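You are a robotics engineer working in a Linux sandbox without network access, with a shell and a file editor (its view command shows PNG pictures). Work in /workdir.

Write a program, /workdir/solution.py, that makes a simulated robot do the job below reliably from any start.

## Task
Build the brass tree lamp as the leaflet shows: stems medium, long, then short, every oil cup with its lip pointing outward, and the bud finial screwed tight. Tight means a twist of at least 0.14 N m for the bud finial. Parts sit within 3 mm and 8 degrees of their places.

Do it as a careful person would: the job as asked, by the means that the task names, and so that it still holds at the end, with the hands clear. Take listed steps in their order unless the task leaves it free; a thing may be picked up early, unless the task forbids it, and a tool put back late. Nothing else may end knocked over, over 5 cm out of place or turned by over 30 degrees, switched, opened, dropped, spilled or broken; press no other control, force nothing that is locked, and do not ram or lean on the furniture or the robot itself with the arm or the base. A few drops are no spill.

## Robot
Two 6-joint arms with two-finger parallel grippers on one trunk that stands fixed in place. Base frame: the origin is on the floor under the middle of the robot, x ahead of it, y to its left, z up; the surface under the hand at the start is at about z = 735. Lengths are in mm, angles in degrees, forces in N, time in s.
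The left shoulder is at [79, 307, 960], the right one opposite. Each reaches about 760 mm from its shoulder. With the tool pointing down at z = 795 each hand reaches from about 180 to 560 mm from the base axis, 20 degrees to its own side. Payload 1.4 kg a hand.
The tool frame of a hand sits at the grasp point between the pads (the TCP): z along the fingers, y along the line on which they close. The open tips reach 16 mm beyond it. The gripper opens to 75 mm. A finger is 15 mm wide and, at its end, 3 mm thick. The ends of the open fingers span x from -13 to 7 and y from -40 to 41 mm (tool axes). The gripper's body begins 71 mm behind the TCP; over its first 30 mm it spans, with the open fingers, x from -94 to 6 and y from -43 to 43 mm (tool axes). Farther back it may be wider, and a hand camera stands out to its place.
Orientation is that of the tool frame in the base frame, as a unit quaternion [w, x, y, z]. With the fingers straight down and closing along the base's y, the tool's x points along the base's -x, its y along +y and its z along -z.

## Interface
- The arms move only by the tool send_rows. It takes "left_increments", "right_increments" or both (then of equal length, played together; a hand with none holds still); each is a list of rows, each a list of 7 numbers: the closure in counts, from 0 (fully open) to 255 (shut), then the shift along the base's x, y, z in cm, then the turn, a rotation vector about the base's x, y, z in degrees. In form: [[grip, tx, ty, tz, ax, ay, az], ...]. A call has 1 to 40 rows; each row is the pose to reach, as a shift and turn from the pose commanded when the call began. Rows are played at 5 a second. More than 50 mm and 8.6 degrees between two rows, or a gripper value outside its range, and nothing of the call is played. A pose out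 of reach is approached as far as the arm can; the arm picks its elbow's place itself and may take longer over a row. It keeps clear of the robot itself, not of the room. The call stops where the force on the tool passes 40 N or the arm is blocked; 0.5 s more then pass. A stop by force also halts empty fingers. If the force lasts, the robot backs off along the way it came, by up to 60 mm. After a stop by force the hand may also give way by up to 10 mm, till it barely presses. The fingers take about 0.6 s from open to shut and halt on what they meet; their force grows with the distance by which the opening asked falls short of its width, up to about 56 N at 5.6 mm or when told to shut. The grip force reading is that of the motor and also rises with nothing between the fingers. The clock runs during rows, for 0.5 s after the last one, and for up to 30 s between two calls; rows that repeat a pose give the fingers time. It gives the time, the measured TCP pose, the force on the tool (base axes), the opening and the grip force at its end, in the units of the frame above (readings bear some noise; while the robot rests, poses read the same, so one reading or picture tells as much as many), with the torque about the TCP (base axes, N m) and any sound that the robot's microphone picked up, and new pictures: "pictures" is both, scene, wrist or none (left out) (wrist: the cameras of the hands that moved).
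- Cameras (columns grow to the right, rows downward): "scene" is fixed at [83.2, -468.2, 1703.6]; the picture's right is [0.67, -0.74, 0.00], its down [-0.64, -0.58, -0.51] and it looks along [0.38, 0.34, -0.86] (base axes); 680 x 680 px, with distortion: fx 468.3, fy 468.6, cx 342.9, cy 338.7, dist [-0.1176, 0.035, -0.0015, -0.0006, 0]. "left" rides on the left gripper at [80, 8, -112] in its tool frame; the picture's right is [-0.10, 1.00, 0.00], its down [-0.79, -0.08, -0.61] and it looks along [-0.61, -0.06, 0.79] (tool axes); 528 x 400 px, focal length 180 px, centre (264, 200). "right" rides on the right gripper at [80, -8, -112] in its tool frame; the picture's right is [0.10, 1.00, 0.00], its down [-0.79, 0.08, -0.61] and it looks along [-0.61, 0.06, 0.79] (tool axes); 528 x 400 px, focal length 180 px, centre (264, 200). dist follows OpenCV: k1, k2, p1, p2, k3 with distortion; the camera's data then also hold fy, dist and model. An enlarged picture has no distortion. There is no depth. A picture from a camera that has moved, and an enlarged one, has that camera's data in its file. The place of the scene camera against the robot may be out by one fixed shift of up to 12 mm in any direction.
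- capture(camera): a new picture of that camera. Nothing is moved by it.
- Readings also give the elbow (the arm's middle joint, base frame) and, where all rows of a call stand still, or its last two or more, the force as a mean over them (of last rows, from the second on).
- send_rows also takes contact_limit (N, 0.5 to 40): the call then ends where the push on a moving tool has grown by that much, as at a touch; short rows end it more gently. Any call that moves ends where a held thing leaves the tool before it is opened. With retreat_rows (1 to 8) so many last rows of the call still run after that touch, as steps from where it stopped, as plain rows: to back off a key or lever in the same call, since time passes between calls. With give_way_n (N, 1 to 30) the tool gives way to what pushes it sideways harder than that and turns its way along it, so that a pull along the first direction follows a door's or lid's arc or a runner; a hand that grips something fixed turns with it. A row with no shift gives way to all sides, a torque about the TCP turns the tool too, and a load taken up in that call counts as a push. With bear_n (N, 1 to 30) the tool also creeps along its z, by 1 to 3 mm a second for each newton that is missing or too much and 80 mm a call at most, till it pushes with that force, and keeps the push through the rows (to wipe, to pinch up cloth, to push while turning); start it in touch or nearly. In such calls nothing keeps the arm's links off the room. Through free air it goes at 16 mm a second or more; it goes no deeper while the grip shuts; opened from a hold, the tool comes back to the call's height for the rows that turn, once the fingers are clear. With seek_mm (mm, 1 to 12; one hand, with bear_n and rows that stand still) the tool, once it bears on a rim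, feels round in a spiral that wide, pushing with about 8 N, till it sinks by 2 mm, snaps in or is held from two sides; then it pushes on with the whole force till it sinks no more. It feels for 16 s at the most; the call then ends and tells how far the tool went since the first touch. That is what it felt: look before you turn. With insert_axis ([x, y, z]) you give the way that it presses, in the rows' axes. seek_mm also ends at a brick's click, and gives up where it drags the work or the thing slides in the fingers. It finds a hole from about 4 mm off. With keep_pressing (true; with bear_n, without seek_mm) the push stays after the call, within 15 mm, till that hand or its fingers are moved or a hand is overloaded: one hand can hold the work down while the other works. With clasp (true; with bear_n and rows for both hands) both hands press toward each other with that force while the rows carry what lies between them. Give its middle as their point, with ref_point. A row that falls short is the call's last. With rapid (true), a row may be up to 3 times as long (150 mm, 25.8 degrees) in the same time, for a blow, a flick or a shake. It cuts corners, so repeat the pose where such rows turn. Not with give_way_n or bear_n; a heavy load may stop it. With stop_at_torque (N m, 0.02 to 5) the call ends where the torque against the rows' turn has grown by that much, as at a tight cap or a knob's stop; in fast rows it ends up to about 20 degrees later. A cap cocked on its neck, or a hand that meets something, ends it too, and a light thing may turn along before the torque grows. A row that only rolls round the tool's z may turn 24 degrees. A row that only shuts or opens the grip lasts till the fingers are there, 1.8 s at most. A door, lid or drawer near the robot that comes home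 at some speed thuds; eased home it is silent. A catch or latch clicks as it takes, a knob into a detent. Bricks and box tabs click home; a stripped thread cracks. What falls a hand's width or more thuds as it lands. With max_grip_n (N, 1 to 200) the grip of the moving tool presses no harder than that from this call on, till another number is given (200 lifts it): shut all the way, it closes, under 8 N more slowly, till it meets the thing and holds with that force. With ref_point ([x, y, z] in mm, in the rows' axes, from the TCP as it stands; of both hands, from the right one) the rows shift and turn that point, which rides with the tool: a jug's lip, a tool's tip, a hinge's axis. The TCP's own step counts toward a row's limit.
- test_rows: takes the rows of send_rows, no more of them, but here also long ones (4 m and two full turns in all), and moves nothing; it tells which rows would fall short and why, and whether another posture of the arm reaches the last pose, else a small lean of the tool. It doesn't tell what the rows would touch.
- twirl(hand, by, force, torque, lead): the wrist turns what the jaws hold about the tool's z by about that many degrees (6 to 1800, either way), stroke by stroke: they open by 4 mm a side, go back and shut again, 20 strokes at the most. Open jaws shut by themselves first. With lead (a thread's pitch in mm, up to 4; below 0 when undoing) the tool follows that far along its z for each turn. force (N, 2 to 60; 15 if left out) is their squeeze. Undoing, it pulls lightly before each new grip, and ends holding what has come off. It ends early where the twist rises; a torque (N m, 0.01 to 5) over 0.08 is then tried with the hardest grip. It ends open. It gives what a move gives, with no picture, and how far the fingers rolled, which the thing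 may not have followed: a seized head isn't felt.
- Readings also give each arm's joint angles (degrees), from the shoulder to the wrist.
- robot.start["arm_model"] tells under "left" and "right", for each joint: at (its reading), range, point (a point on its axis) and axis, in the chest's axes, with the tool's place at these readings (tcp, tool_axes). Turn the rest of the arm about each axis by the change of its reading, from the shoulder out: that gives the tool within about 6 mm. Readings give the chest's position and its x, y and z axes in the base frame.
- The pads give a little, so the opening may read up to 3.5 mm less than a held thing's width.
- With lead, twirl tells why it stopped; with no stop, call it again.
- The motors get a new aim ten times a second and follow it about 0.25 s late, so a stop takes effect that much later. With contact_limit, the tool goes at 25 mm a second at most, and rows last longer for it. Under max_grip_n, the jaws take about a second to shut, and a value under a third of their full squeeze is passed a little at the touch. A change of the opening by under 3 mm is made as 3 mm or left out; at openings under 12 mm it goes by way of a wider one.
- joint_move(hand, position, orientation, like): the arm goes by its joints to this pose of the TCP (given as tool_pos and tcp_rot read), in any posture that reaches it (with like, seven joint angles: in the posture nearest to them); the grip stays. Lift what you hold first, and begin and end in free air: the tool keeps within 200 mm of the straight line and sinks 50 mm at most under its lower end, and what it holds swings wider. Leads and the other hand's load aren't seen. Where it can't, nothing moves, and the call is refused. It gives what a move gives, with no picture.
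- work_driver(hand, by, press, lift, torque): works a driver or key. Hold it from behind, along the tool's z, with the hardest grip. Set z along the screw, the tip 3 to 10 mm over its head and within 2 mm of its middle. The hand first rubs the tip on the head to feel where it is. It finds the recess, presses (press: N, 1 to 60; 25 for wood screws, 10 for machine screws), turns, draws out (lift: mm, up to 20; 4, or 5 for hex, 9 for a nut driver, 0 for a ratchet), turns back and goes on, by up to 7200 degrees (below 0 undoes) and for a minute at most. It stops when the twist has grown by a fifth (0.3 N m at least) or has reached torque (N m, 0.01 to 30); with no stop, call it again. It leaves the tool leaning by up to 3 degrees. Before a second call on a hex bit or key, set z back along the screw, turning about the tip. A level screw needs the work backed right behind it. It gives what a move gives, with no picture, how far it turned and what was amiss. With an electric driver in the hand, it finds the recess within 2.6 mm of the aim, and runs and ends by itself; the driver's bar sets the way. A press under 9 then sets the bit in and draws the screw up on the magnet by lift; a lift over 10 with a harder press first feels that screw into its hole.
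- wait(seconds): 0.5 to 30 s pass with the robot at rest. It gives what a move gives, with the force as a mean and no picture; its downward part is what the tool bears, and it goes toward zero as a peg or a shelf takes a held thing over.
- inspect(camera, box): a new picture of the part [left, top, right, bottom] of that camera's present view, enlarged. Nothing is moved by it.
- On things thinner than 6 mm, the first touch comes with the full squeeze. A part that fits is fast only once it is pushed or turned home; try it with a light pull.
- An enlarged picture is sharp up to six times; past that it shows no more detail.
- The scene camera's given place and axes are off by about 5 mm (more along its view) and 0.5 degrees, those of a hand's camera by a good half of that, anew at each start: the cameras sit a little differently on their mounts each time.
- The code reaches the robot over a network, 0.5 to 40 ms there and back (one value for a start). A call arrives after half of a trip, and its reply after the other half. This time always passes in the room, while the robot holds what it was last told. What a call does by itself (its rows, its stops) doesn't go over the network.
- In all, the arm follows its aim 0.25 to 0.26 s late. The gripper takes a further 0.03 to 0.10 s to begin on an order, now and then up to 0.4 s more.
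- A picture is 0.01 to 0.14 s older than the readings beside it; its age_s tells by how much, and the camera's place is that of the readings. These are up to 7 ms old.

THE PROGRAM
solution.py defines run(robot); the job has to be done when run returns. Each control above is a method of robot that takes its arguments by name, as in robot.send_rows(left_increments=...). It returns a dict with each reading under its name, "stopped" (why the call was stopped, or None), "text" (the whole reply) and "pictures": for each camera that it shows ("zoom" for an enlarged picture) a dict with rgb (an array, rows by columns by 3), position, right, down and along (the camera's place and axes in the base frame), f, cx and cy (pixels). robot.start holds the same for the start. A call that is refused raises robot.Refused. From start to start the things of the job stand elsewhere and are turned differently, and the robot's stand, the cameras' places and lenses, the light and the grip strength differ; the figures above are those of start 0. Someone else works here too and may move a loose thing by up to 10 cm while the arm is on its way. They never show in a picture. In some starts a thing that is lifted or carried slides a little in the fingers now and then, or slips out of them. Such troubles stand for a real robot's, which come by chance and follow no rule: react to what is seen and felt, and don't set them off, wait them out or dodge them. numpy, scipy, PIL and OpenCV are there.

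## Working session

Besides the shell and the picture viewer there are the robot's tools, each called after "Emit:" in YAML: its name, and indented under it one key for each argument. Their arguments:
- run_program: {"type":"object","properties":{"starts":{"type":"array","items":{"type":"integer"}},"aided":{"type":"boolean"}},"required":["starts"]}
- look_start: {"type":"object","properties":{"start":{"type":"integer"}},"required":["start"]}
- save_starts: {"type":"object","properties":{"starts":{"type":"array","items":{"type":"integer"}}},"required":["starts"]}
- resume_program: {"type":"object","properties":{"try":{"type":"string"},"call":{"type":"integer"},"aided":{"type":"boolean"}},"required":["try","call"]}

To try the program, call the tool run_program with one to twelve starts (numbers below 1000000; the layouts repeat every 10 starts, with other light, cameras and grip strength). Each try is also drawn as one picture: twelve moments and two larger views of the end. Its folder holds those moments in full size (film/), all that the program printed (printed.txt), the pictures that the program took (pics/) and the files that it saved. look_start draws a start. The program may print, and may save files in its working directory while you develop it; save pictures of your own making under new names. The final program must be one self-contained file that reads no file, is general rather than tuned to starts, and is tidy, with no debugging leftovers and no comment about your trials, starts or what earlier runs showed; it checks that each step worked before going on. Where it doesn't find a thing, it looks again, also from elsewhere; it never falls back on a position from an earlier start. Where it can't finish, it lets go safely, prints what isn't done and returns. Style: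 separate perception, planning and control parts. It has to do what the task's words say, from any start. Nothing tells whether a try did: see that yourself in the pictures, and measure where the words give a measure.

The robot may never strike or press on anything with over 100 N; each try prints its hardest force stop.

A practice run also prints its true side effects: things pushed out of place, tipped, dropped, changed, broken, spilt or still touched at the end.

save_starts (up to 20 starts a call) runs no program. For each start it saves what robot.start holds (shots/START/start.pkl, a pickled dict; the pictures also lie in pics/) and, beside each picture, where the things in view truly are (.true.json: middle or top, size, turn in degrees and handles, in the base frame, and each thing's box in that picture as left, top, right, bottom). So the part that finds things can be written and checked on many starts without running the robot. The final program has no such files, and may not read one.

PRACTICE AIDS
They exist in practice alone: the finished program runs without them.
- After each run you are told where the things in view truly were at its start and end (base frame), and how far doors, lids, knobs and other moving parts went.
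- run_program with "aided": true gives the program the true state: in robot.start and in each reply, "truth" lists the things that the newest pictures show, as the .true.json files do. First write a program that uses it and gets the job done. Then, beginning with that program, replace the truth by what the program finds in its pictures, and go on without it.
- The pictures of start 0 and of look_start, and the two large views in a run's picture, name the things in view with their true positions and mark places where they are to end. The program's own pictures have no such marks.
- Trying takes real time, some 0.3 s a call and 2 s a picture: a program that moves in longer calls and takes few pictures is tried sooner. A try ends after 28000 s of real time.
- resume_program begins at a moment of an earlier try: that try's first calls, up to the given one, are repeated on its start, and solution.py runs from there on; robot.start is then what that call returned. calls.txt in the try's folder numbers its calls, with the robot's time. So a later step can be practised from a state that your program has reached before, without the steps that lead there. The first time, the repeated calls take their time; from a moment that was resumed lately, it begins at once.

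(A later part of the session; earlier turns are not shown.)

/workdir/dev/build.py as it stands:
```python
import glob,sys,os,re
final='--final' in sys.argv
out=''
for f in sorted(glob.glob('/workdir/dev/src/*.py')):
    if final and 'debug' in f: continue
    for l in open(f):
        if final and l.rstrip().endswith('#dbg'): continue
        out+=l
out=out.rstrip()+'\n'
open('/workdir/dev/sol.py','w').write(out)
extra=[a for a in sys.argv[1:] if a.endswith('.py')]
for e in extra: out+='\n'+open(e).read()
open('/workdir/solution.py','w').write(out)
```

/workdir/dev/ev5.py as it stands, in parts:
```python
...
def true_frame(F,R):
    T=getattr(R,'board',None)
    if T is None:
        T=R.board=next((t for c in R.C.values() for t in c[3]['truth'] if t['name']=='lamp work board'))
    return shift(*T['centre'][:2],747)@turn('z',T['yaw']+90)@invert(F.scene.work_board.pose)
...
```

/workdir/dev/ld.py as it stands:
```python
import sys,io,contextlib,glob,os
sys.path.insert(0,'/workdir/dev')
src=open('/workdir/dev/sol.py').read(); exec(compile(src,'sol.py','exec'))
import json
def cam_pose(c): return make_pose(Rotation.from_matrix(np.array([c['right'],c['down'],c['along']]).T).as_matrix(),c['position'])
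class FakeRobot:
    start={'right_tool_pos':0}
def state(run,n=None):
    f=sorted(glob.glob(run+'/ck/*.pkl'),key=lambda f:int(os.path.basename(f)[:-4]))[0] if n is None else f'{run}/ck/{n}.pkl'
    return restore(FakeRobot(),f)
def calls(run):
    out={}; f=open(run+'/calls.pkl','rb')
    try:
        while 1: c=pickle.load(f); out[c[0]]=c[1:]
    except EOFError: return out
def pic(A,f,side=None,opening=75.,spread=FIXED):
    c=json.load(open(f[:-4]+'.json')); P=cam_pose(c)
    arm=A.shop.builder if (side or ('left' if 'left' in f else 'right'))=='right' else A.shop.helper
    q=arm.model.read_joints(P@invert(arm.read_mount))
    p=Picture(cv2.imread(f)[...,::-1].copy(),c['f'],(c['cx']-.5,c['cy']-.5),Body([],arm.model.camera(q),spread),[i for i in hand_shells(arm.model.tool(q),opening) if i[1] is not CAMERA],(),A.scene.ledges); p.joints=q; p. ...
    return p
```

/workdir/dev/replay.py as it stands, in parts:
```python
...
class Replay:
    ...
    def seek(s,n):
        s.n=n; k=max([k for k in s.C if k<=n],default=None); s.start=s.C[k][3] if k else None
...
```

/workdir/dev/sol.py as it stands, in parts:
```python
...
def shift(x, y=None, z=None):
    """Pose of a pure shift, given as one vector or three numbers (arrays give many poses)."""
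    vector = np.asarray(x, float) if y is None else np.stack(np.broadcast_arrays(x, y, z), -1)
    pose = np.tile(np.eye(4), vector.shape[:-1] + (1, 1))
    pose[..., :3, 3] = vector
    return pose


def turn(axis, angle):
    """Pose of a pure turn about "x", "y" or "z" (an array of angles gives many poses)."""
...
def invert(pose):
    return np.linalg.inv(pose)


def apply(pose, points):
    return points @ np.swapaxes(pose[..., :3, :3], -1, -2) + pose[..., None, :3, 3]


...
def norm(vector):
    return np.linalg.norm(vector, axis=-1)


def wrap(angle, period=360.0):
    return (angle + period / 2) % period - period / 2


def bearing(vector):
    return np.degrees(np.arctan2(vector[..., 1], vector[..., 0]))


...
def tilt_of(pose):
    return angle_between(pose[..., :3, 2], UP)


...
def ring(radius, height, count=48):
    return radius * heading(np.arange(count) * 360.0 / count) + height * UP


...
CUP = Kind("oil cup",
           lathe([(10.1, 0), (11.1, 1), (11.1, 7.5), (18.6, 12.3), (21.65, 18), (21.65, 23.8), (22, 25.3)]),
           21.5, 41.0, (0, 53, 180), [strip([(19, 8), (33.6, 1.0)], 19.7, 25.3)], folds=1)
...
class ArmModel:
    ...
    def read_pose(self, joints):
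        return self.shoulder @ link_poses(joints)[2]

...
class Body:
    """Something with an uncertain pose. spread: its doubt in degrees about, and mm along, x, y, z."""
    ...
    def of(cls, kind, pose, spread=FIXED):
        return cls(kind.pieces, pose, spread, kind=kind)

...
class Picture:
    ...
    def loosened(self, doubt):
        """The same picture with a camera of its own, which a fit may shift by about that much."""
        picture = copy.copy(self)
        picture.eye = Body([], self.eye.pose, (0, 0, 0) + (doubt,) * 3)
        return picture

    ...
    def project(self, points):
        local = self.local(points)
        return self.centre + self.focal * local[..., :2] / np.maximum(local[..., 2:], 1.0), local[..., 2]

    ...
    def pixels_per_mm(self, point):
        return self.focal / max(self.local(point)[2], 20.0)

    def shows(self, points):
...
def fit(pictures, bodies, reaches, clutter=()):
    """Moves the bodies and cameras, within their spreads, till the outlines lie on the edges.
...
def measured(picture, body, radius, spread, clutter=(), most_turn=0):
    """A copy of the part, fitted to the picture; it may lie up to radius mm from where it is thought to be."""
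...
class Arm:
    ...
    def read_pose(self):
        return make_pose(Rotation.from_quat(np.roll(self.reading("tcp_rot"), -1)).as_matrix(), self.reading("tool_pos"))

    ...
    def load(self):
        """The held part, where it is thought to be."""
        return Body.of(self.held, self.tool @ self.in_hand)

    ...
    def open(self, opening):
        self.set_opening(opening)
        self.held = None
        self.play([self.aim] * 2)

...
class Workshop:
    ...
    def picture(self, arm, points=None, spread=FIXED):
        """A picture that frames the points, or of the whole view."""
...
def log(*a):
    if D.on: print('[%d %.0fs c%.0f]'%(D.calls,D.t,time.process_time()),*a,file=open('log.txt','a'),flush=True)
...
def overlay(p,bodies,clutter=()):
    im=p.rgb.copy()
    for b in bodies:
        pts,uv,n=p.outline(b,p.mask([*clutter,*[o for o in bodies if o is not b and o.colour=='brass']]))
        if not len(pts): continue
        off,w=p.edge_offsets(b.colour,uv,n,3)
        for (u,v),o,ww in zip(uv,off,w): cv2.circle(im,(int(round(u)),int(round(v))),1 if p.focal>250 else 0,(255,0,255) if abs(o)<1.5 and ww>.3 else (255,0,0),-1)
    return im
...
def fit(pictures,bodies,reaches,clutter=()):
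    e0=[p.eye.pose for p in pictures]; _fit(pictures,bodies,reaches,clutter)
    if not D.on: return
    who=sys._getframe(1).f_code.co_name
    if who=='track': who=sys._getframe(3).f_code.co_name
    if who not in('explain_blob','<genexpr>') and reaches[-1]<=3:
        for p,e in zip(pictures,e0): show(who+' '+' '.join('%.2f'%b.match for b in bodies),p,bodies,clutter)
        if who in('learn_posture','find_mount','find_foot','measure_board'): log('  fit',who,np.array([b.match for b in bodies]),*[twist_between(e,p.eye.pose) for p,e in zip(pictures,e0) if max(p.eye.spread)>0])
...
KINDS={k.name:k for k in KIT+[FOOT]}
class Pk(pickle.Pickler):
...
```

```bash
cd /workdir && cat dev/ev.py | head -40; python3 - <<'EOF'
import glob,json
seen=set()
for s in range(20):
    for f in sorted(glob.glob(f'/workdir/shots/{s}/pics/*.true.json')):
        T=json.load(open(f)); T=T if isinstance(T,list) else T.get('things',T)
        for t in T:
            if t['name']=='brass oil cup' and t.get('tilt',0)>5 and (s%10,round(t['centre'][0])) not in seen: seen.add((s%10,round(t['centre'][0]))); print(s,{k:v for k,v in t.items() if k not in('box','name')})
EOF
```

```text
"""ev.py [kindfilter] [run...]: errors of sight() against truth"""
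from ld import *
from replay import Replay
import re
def load_case(f,R):
    class U(pickle.Unpickler):
        def persistent_load(s,i): return KINDS[i[1:]] if i[0]=='K' else R if i=='R' else globals()[i[1:]]
    n=int(re.findall(r'_(\d+)\.pkl',f)[0]); R.seek(n); obj,a,k=U(open(f,'rb')).load()
    for arm in obj.shop.arms: arm.reply=R.start
    return n,obj,a,k
def cases(run,name):
    R=Replay('/workdir/runs/'+run)
    for f in sorted(glob.glob(f'/workdir/cases/{run}/{name}_*.pkl'),key=lambda f:int(re.findall(r'_(\d+)\.pkl',f)[0])): yield (R,)+load_case(f,R)
def truth_of(R,kind,near,n=None):
    T=[t for t in R.start['truth'] if NAMES.get(t['name']) is kind]
    return min(T,key=lambda t:norm(np.array(t['centre'])-near),default=None)
CENTRE={CUP:[5.7,0,13]}
if __name__=='__main__':
    flt=sys.argv[1]; E=[]; exec(os.environ.get('X',''),sys.modules['ld'].__dict__)
    for run in sys.argv[2:]:
        prev=None; last=-99
        for R,n,F,a,k in cases(run,'sight'):
            b=F.builder
            if len(a)>2 or flt not in b.held.name: continue
            if n-last<=6 and prev is not None: b.in_hand=prev
            load,seen=F.sight(*a,**k); prev=b.in_hand; first=n-last>6; last=n
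            W=turn('z',-bearing(F.scene.foot.pose[:3,0]))[:3,:3]; sightline=W@(load.middle-b.model.camera(b.joints)[:3,3]); S=turn('z',-bearing(sightline))[:3,:3]
            foot=truth_of(R,FOOT,0) or truth_of(R,MEDIUM,0); axis=np.r_[foot['centre'][:2],0]
            mine=W@(apply(load.pose,np.array([CENTRE.get(b.held,b.held.middle)]))[0]-seen.pose[:3,3])
            z0=747 if a[0].kind is FOOT else F.scene.seat(a[0].kind)[2,3]
            t=truth_of(R,b.held,axis+[0,0,z0]+mine); true=np.array(t['centre'])-axis-[0,0,z0]
            if b.held is UPPER_CROWN: continue
            e=S@(mine-true); E.append(np.r_[e,load.match*100,tilt_of(load.pose)-t['tilt']]); (first or os.environ.get('ALL')) and print(run[-2:],n,b.held.name[:6],'*' if first else ' ','side' if F.side_view else '    ','%.2f %.2f'%(load.match,seen.match),'err(depth,across,z)',e.round(1),'tilt %.1f/%d'%(tilt_of(load.pose),t['tilt']))
    E=np.array(E); print('mean',E.mean(0),'sd',E.std(0),'max',np.abs(E).max(0))
0 {'centre': [360.0, 303.0, 751.0], 'size': [54.0, 41.0, 26.0], 'yaw': 46.0, 'tilt': 55, 'foot_top_z': [722.0, 781.0]}
2 {'centre': [356.0, 339.0, 747.0], 'size': [54.0, 41.0, 26.0], 'yaw': 55.0, 'tilt': 56, 'foot_top_z': [712.0, 782.0]}
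3 {'centre': [349.0, 203.0, 747.0], 'size': [54.0, 41.0, 26.0], 'yaw': -76.0, 'tilt': 56, 'foot_top_z': [712.0, 782.0]}
4 {'centre': [352.0, 372.0, 747.0], 'size': [54.0, 41.0, 26.0], 'yaw': -95.0, 'tilt': 56, 'foot_top_z': [712.0, 782.0]}
4 {'centre': [343.0, 275.0, 747.0], 'size': [54.0, 41.0, 26.0], 'yaw': 168.0, 'tilt': 43, 'foot_top_z': [716.0, 778.0]}
5 {'centre': [352.0, 319.0, 747.0], 'size': [54.0, 41.0, 26.0], 'yaw': -95.0, 'tilt': 56, 'foot_top_z': [712.0, 782.0]}
7 {'centre': [349.0, 273.0, 747.0], 'size': [54.0, 41.0, 26.0], 'yaw': -128.0, 'tilt': 56, 'foot_top_z': [712.0, 782.0]}
9 {'centre': [351.0, 256.0, 747.0], 'size': [54.0, 41.0, 26.0], 'yaw': -110.0, 'tilt': 56, 'foot_top_z': [712.0, 782.0]}
```

```bash
cd /workdir && python3 dev/build.py && cat > dev/tip.py <<'EOF'
"""tip.py: collects the pictures of tipped cups -> /tmp/tip.pkl"""
from ev5 import *
def load_ck(run,ck,R):
    class U(pickle.Unpickler):
        def persistent_load(s,i): return KINDS[i[1:]] if i[0]=='K' else R if i=='R' else globals()[i[1:]]
    return U(open(f'/workdir/runs/{run}/ck/{ck}.pkl','rb')).load()
def dataset(run):
    R=Replay('/workdir/runs/'+run); cks=sorted(int(os.path.basename(f)[:-4]) for f in glob.glob(f'/workdir/runs/{run}/ck/*.pkl'))[1:]
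    A0=load_ck(run,cks[0],R); W=true_frame(A0,R)
    cups={}
    for n in sorted(R.C):
        for t in R.C[n][3]['truth']:
            if t['name']=='brass oil cup' and 30<t['tilt']<120 and t['centre'][2]<756: cups.setdefault((*np.round(t['centre']),t['yaw'],t['tilt']),[t,[]])[1].append(n)
    first=[int(l[1:].split()[0]) for l in open(f'/workdir/runs/{run}/log.txt') if 'measure_board' in l][-1]
    out=[]
    for key,(t,ns) in cups.items():
        if len(ns)<6: continue
        spot=apply(invert(W),np.array([t['centre']],float))[0]; pics=[]; now=None
        for n in range(max(first+1,ns[0]),ns[-1]+1):
            if R.names[n-1]!='inspect': continue
            ck=min([c for c in cks if c>=n],default=cks[-1])
            if ck!=now: A=load_ck(run,ck,R); now=ck
            shop=A.shop; R.seek(n-1)
            for arm in shop.arms: arm.reply=R.start; arm.held=None
            pos=json.load(open(R.P[n][:-4]+'.json'))['position']; arm=min(shop.arms,key=lambda a:norm((a.read_pose@a.read_mount)[:3,3]-pos))
            p=shop.picture(arm,ring(50,0,4))
            if p.shows(ring(20,0,6)+spot).all() and p.pixels_per_mm(spot)>.6: p.n=n; pics.append(p)
        out.append(dict(run=run,t=t,spot=spot,yaw=t['yaw']-bearing(W[:3,0]),pics=pics,scene=A0.scene))
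    return out
def save(obj,path):
    with open(path,'wb') as f: Pk(f).dump(obj)
def read(path):
    class U(pickle.Unpickler):
        def persistent_load(s,i): return KINDS[i[1:]] if i[0]=='K' else None if i=='R' else globals()[i[1:]]
    return U(open(path,'rb')).load()
if __name__=='__main__':
    D_=[]
    for run in sorted(os.listdir('/workdir/runs')):
        if run[:3] in('017','018','019','020') and run[-1] in '0234579':
            for d in dataset(run):
                D_.append(d); print(len(D_)-1,run,d['t']['centre'],d['t']['yaw'],d['t']['tilt'],[(p.n,round(p.pixels_per_mm(d['spot']),1)) for p in d['pics']][:14],len(d['pics']),flush=True)
    save(D_,'/tmp/tip.pkl')
EOF
cd dev && time python3 tip.py | sed 's/np.float64//g' | cut -c1-250; ls -la /tmp/tip.pkl
```

```text
0 017_start22 [356.0, 339.0, 747.0] 55.0 56 [(43, (1.3)), (46, (1.3)), (146, (0.8)), (148, (0.8)), (153, (0.8)), (293, (1.4))] 6
1 017_start25 [352.0, 319.0, 747.0] -95.0 56 [(43, (1.4)), (46, (1.2)), (168, (1.1)), (170, (1.1)), (175, (1.1)), (518, (3.6)), (520, (4.3))] 7
2 017_start29 [351.0, 256.0, 747.0] -110.0 56 [(43, (1.5)), (46, (1.2)), (136, (1.2)), (138, (1.2)), (143, (1.2))] 5
3 018_start30 [360.0, 303.0, 751.0] 46.0 55 [(43, (1.4)), (46, (1.2)), (170, (1.0)), (172, (1.0)), (177, (1.0)), (475, (1.5)), (649, (3.2)), (651, (3.9))] 8
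4 018_start33 [349.0, 203.0, 747.0] -76.0 56 [(43, (1.4)), (46, (1.2)), (123, (1.3)), (125, (1.3)), (130, (1.2)), (237, (1.0)), (240, (0.8)), (676, (0.7)), (709, (1.3)), (712, (1.3)), (721, (3.9)), (723, (4.5))] 12
5 018_start33 [328.0, -573.0, 747.0] 132.0 42 [(932, (3.5)), (957, (3.8)), (959, (4.3)), (963, (1.3)), (966, (1.3)), (969, (2.7)), (972, (2.9)), (975, (3.6)), (977, (4.8))] 9
6 018_start34 [352.0, 372.0, 747.0] -95.0 56 [(43, (1.4)), (46, (1.3)), (603, (4.0)), (605, (4.5))] 4
7 018_start34 [343.0, 275.0, 747.0] 168.0 43 [(43, (1.5)), (46, (1.2)), (489, (3.3)), (491, (4.0))] 4
8 019_start42 [356.0, 339.0, 747.0] 55.0 56 [(43, (1.4)), (46, (1.3)), (118, (0.8)), (120, (0.8)), (125, (0.8)), (265, (1.4)), (443, (1.4)), (518, (3.2)), (521, (1.1)), (524, (1.3)), (527, (2.6)), (530, (2.9)), (533, (2.9)), (535, (3.6))] 14
9 019_start42 [298.0, -2.0, 747.0] 22.0 56 [(553, (2.9)), (556, (3.5)), (558, (4.1))] 3
10 019_start43 [349.0, 203.0, 747.0] -76.0 56 [(43, (1.4)), (46, (1.2)), (118, (1.3)), (120, (1.2)), (125, (1.2)), (418, (2.9)), (420, (3.6))] 7
11 019_start45 [352.0, 319.0, 747.0] -95.0 56 [(43, (1.4)), (46, (1.2)), (64, (3.5)), (67, (1.1)), (70, (1.3)), (73, (3.1)), (76, (3.1)), (79, (3.6)), (82, (1.3)), (85, (1.3)), (88, (3.2)), (91, (3.1)), (94, (3.7)), (97, (1.3))] 53
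12 019_start47 [349.0, 273.0, 747.0] -128.0 56 [(43, (1.5)), (46, (1.2)), (123, (1.1)), (125, (1.1)), (130, (1.1)), (382, (3.6)), (384, (4.7))] 7
13 019_start47 [375.0, 29.0, 747.0] -150.0 56 [(439, (1.1)), (442, (1.3)), (445, (2.8)), (448, (3.0)), (481, (2.2)), (619, (3.6)), (621, (4.1))] 7
14 019_start49 [351.0, 256.0, 747.0] -110.0 56 [(43, (1.5)), (46, (1.2)), (128, (1.2)), (130, (1.2)), (135, (1.2)), (554, (3.2)), (556, (3.8))] 7
15 020_start50 [360.0, 303.0, 751.0] 46.0 55 [(43, (1.4)), (46, (1.2)), (170, (1.0)), (172, (1.0)), (177, (1.0)), (471, (1.5)), (642, (4.0)), (644, (4.4))] 8
16 020_start50 [356.0, 310.0, 750.0] -7.0 56 [(652, (1.4)), (655, (1.3)), (658, (2.8)), (661, (2.6)), (664, (3.1)), (666, (3.7))] 6
17 020_start53 [349.0, 203.0, 747.0] -76.0 56 [(47, (1.4)), (50, (1.2))] 2
18 020_start55 [352.0, 319.0, 747.0] -95.0 56 [(45, (1.4)), (48, (1.2)), (167, (1.1)), (173, (1.1)), (175, (1.1)), (180, (1.1)), (525, (1.3)), (528, (1.2)), (531, (2.7)), (534, (2.6)), (589, (3.4)), (591, (4.1))] 12
19 020_start59 [351.0, 256.0, 747.0] -110.0 56 [(43, (1.5)), (46, (1.2)), (117, (1.1)), (119, (1.1)), (124, (1.1)), (298, (2.4)), (492, (2.9)), (495, (1.3)), (498, (1.3)), (501, (2.8)), (504, (2.7)), (508, (3.8)), (513, (1.3)), (516, (1.3))] 98
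-rw-r--r-- 1 agent agent 180841452 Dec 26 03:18 /tmp/tip.pkl
real	0m35.208s
user	0m31.177s
sys	0m1.746s
```

```bash
cd /workdir/dev && cat > tip2.py <<'EOF'
"""true poses of the tipped cups"""
from tip import *
Ds=read('/tmp/tip.pkl'); ims=[]
for i,d in enumerate(Ds):
    P=d['pics']; P=P[:2]+sorted(P[2:],key=lambda p:-p.pixels_per_mm(d['spot']))[:12:2]; best=[]
    for roll in np.arange(-180,180,15.):
        A=turn('y',float(d['t']['tilt']))@turn('z',roll); A=turn('z',d['yaw']-bearing(A[:3,0]))@A
        pose=shift(d['spot']-A[:3,:3]@[5.7,0,13])@A
        if abs(apply(pose,CUP.corners)[:,2].min()-735)>5: continue
        b=Body.of(CUP,pose,(3,3,3,6,6,1)); V=[p.loosened(2.0) for p in P]; fit(V,[b],(12,10,8,6,4,3,3)); best.append((b.match,roll,b,V))
    m,roll,b,V=max(best,key=lambda x:x[0]); A=b.pose; r=-bearing(-A[2,:3]*[1,1,0])
    d['true']=b.pose; d['views']=V
    print(i,d['run'][4:],'match %.2f'%m,'roll %.0f tilt %.1f/%d'%(r,tilt_of(A),d['t']['tilt']),'low %.1f'%(apply(A,CUP.corners)[:,2].min()-735),'dyaw %.0f'%wrap(bearing(A[:3,0])-d['yaw']),['%.2f'%measured(v,b,3,(1,1,1,2,2,1)).match for v in V],flush=True)
    v=V[-1]; c=v.project(b.middle)[0]; s=v.pixels_per_mm(b.middle); k=3.6/s
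    ims.append(cv2.warpAffine(overlay(v,[b]),np.array([[k,0,150-k*c[0]],[0,k,150-k*c[1]]]),(300,300)))
save(Ds,'/tmp/tip.pkl')
cv2.imwrite('/workdir/view/a.png',np.vstack([np.hstack(ims[i:i+5]) for i in range(0,20,5)])[...,::-1])
EOF
time python3 tip2.py
```

```text
0 start22 match 0.77 roll -44 tilt 56.0/56 low -1.0 dyaw 1 ['0.75', '0.73', '0.81', '0.67']
1 start25 match 0.88 roll 45 tilt 54.5/56 low 0.5 dyaw -1 ['0.84', '0.79', '0.93', '0.89', '0.77']
2 start29 match 0.73 roll 49 tilt 56.1/56 low -0.2 dyaw -1 ['0.81', '0.78', '0.59', '0.59']
3 start30 match 0.72 roll -97 tilt 55.0/55 low 0.8 dyaw 4 ['0.72', '0.75', '0.72', '0.78', '0.43']
4 start33 match 0.87 roll 47 tilt 55.0/56 low -0.8 dyaw -1 ['0.80', '0.81', '0.93', '0.83', '0.77', '0.78', '0.82']
5 start33 match 0.87 roll -0 tilt 42.6/42 low -1.8 dyaw 1 ['0.91', '0.94', '0.75', '0.92', '0.68', '0.91']
6 start34 match 0.89 roll 46 tilt 55.2/56 low -1.2 dyaw -1 ['0.82', '0.73', '0.94']
7 start34 match 0.90 roll -15 tilt 43.2/43 low -2.0 dyaw -0 ['0.81', '0.88', '0.91']
8 start42 match 0.78 roll -46 tilt 56.1/56 low -0.1 dyaw -0 ['0.74', '0.78', '0.77', '0.72', '0.71', '0.80', '0.78', '0.70']
9 start42 match 0.88 roll -46 tilt 57.1/56 low -0.6 dyaw -1 ['0.73', '0.85', '0.96']
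10 start43 match 0.60 roll 45 tilt 55.2/56 low 0.3 dyaw -1 ['0.83', '0.79', '0.75', '0.87', '0.82']
11 start45 match 0.83 roll 47 tilt 55.6/56 low -2.6 dyaw -0 ['0.81', '0.79', '0.81', '0.82', '0.82', '0.80', '0.82', '0.82']
12 start47 match 0.88 roll 46 tilt 54.4/56 low -0.1 dyaw -0 ['0.82', '0.85', '0.91', '0.86', '0.60']
13 start47 match 0.76 roll -48 tilt 54.5/56 low -0.6 dyaw 1 ['0.83', '0.82', '0.92', '0.76', '0.30']
14 start49 match 0.76 roll 47 tilt 56.0/56 low 0.7 dyaw 0 ['0.81', '0.81', '0.76', '0.56', '0.56']
15 start50 match 0.83 roll -105 tilt 54.6/55 low -2.0 dyaw 1 ['0.83', '0.78', '0.95', '0.77', '0.31']
16 start50 match 0.34 roll 84 tilt 49.1/56 low -0.4 dyaw 13 ['0.45', '0.44', '0.24', '0.35']
17 start53 match 0.83 roll 45 tilt 56.8/56 low -2.2 dyaw 0 ['0.83', '0.78']
18 start55 match 0.76 roll 40 tilt 57.0/56 low -3.2 dyaw -3 ['0.77', '0.73', '0.89', '0.72', '0.77', '0.77', '0.64']
19 start59 match 0.65 roll 40 tilt 56.1/56 low -3.3 dyaw -4 ['0.77', '0.77', '0.62', '0.69', '0.70', '0.87', '0.67', '0.77']
real	0m33.525s
user	0m44.343s
sys	0m0.505s
```

View /workdir/view/a.png

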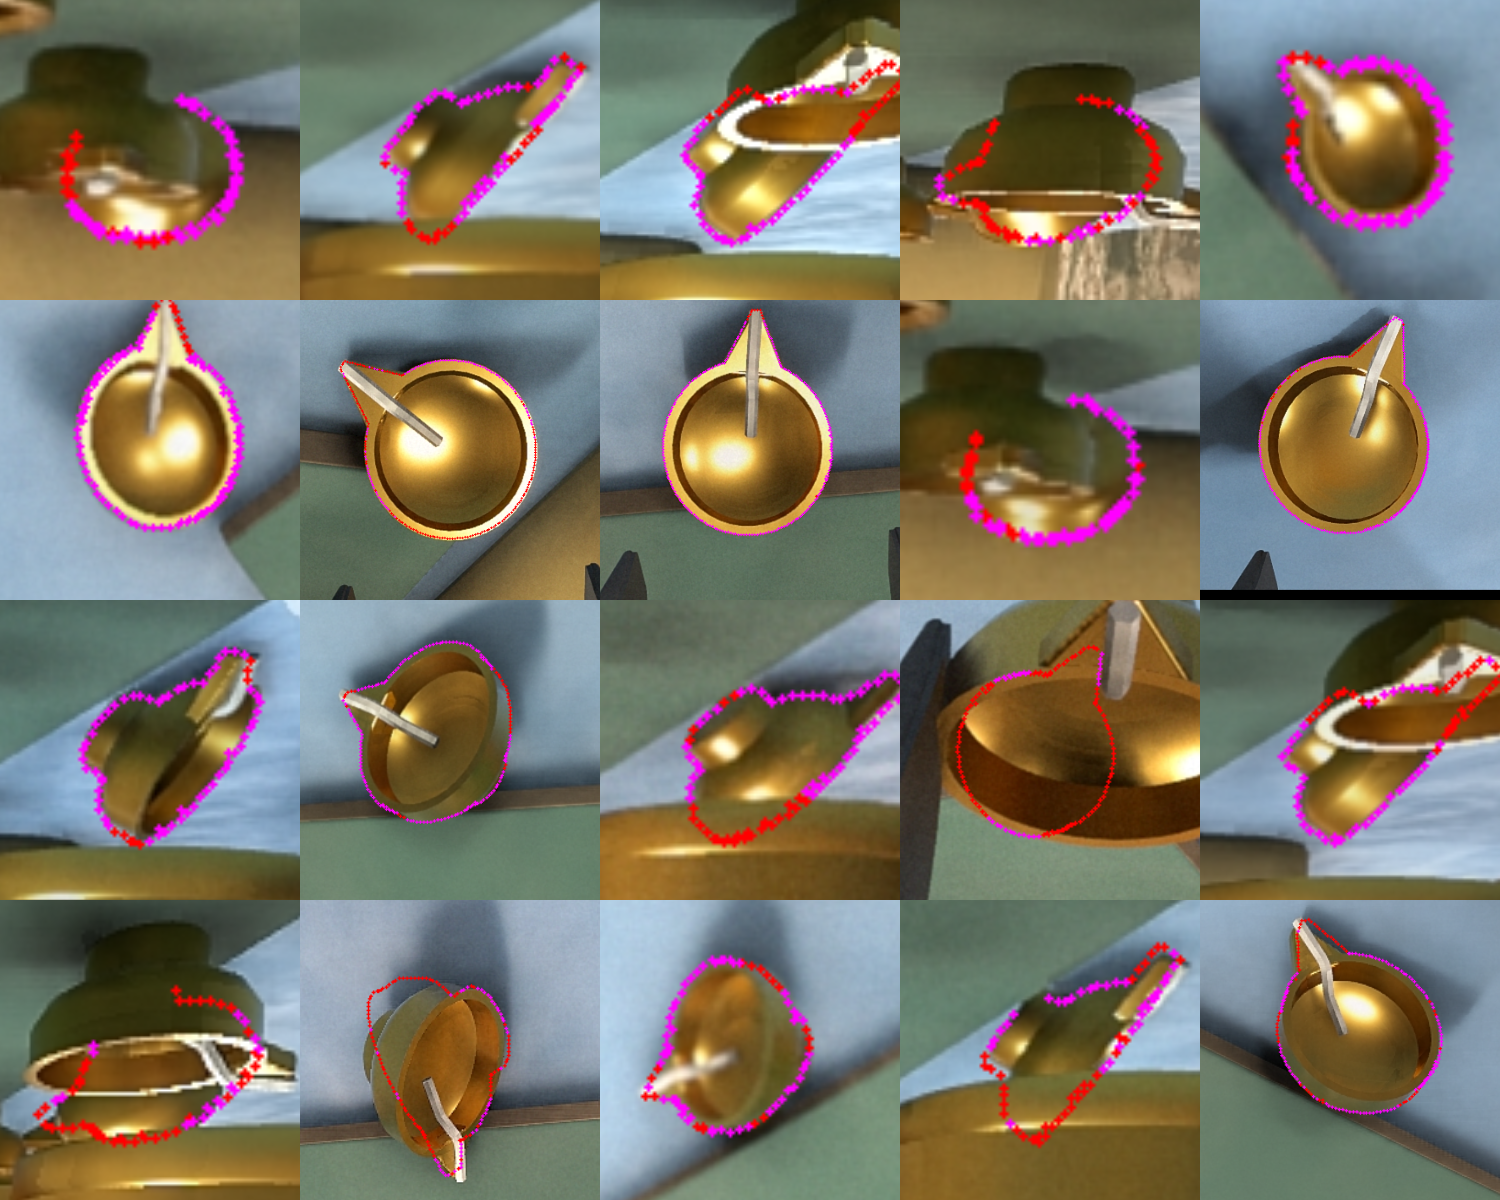

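```bash
cd /workdir; wc -l dev/src/*; ls runs | tail -30
```

```text
   197 dev/src/a_geometry.py
   208 dev/src/b_models.py
   532 dev/src/c_vision.py
   504 dev/src/d_planning.py
   167 dev/src/e_control.py
   298 dev/src/f_job.py
   572 dev/src/g_build.py
    80 dev/src/y_debug.py
  2558 total
012_start0
012_start1
012_start3
013_start1
014_start1
015_start1
016_start1
017_start21
017_start22
017_start25
017_start29
018_start30
018_start31
018_start33
018_start34
018_start36
018_start38
019_start42
019_start43
019_start45
019_start47
019_start48
019_start49
020_start50
020_start51
020_start53
020_start55
020_start56
020_start59
021_start53
```

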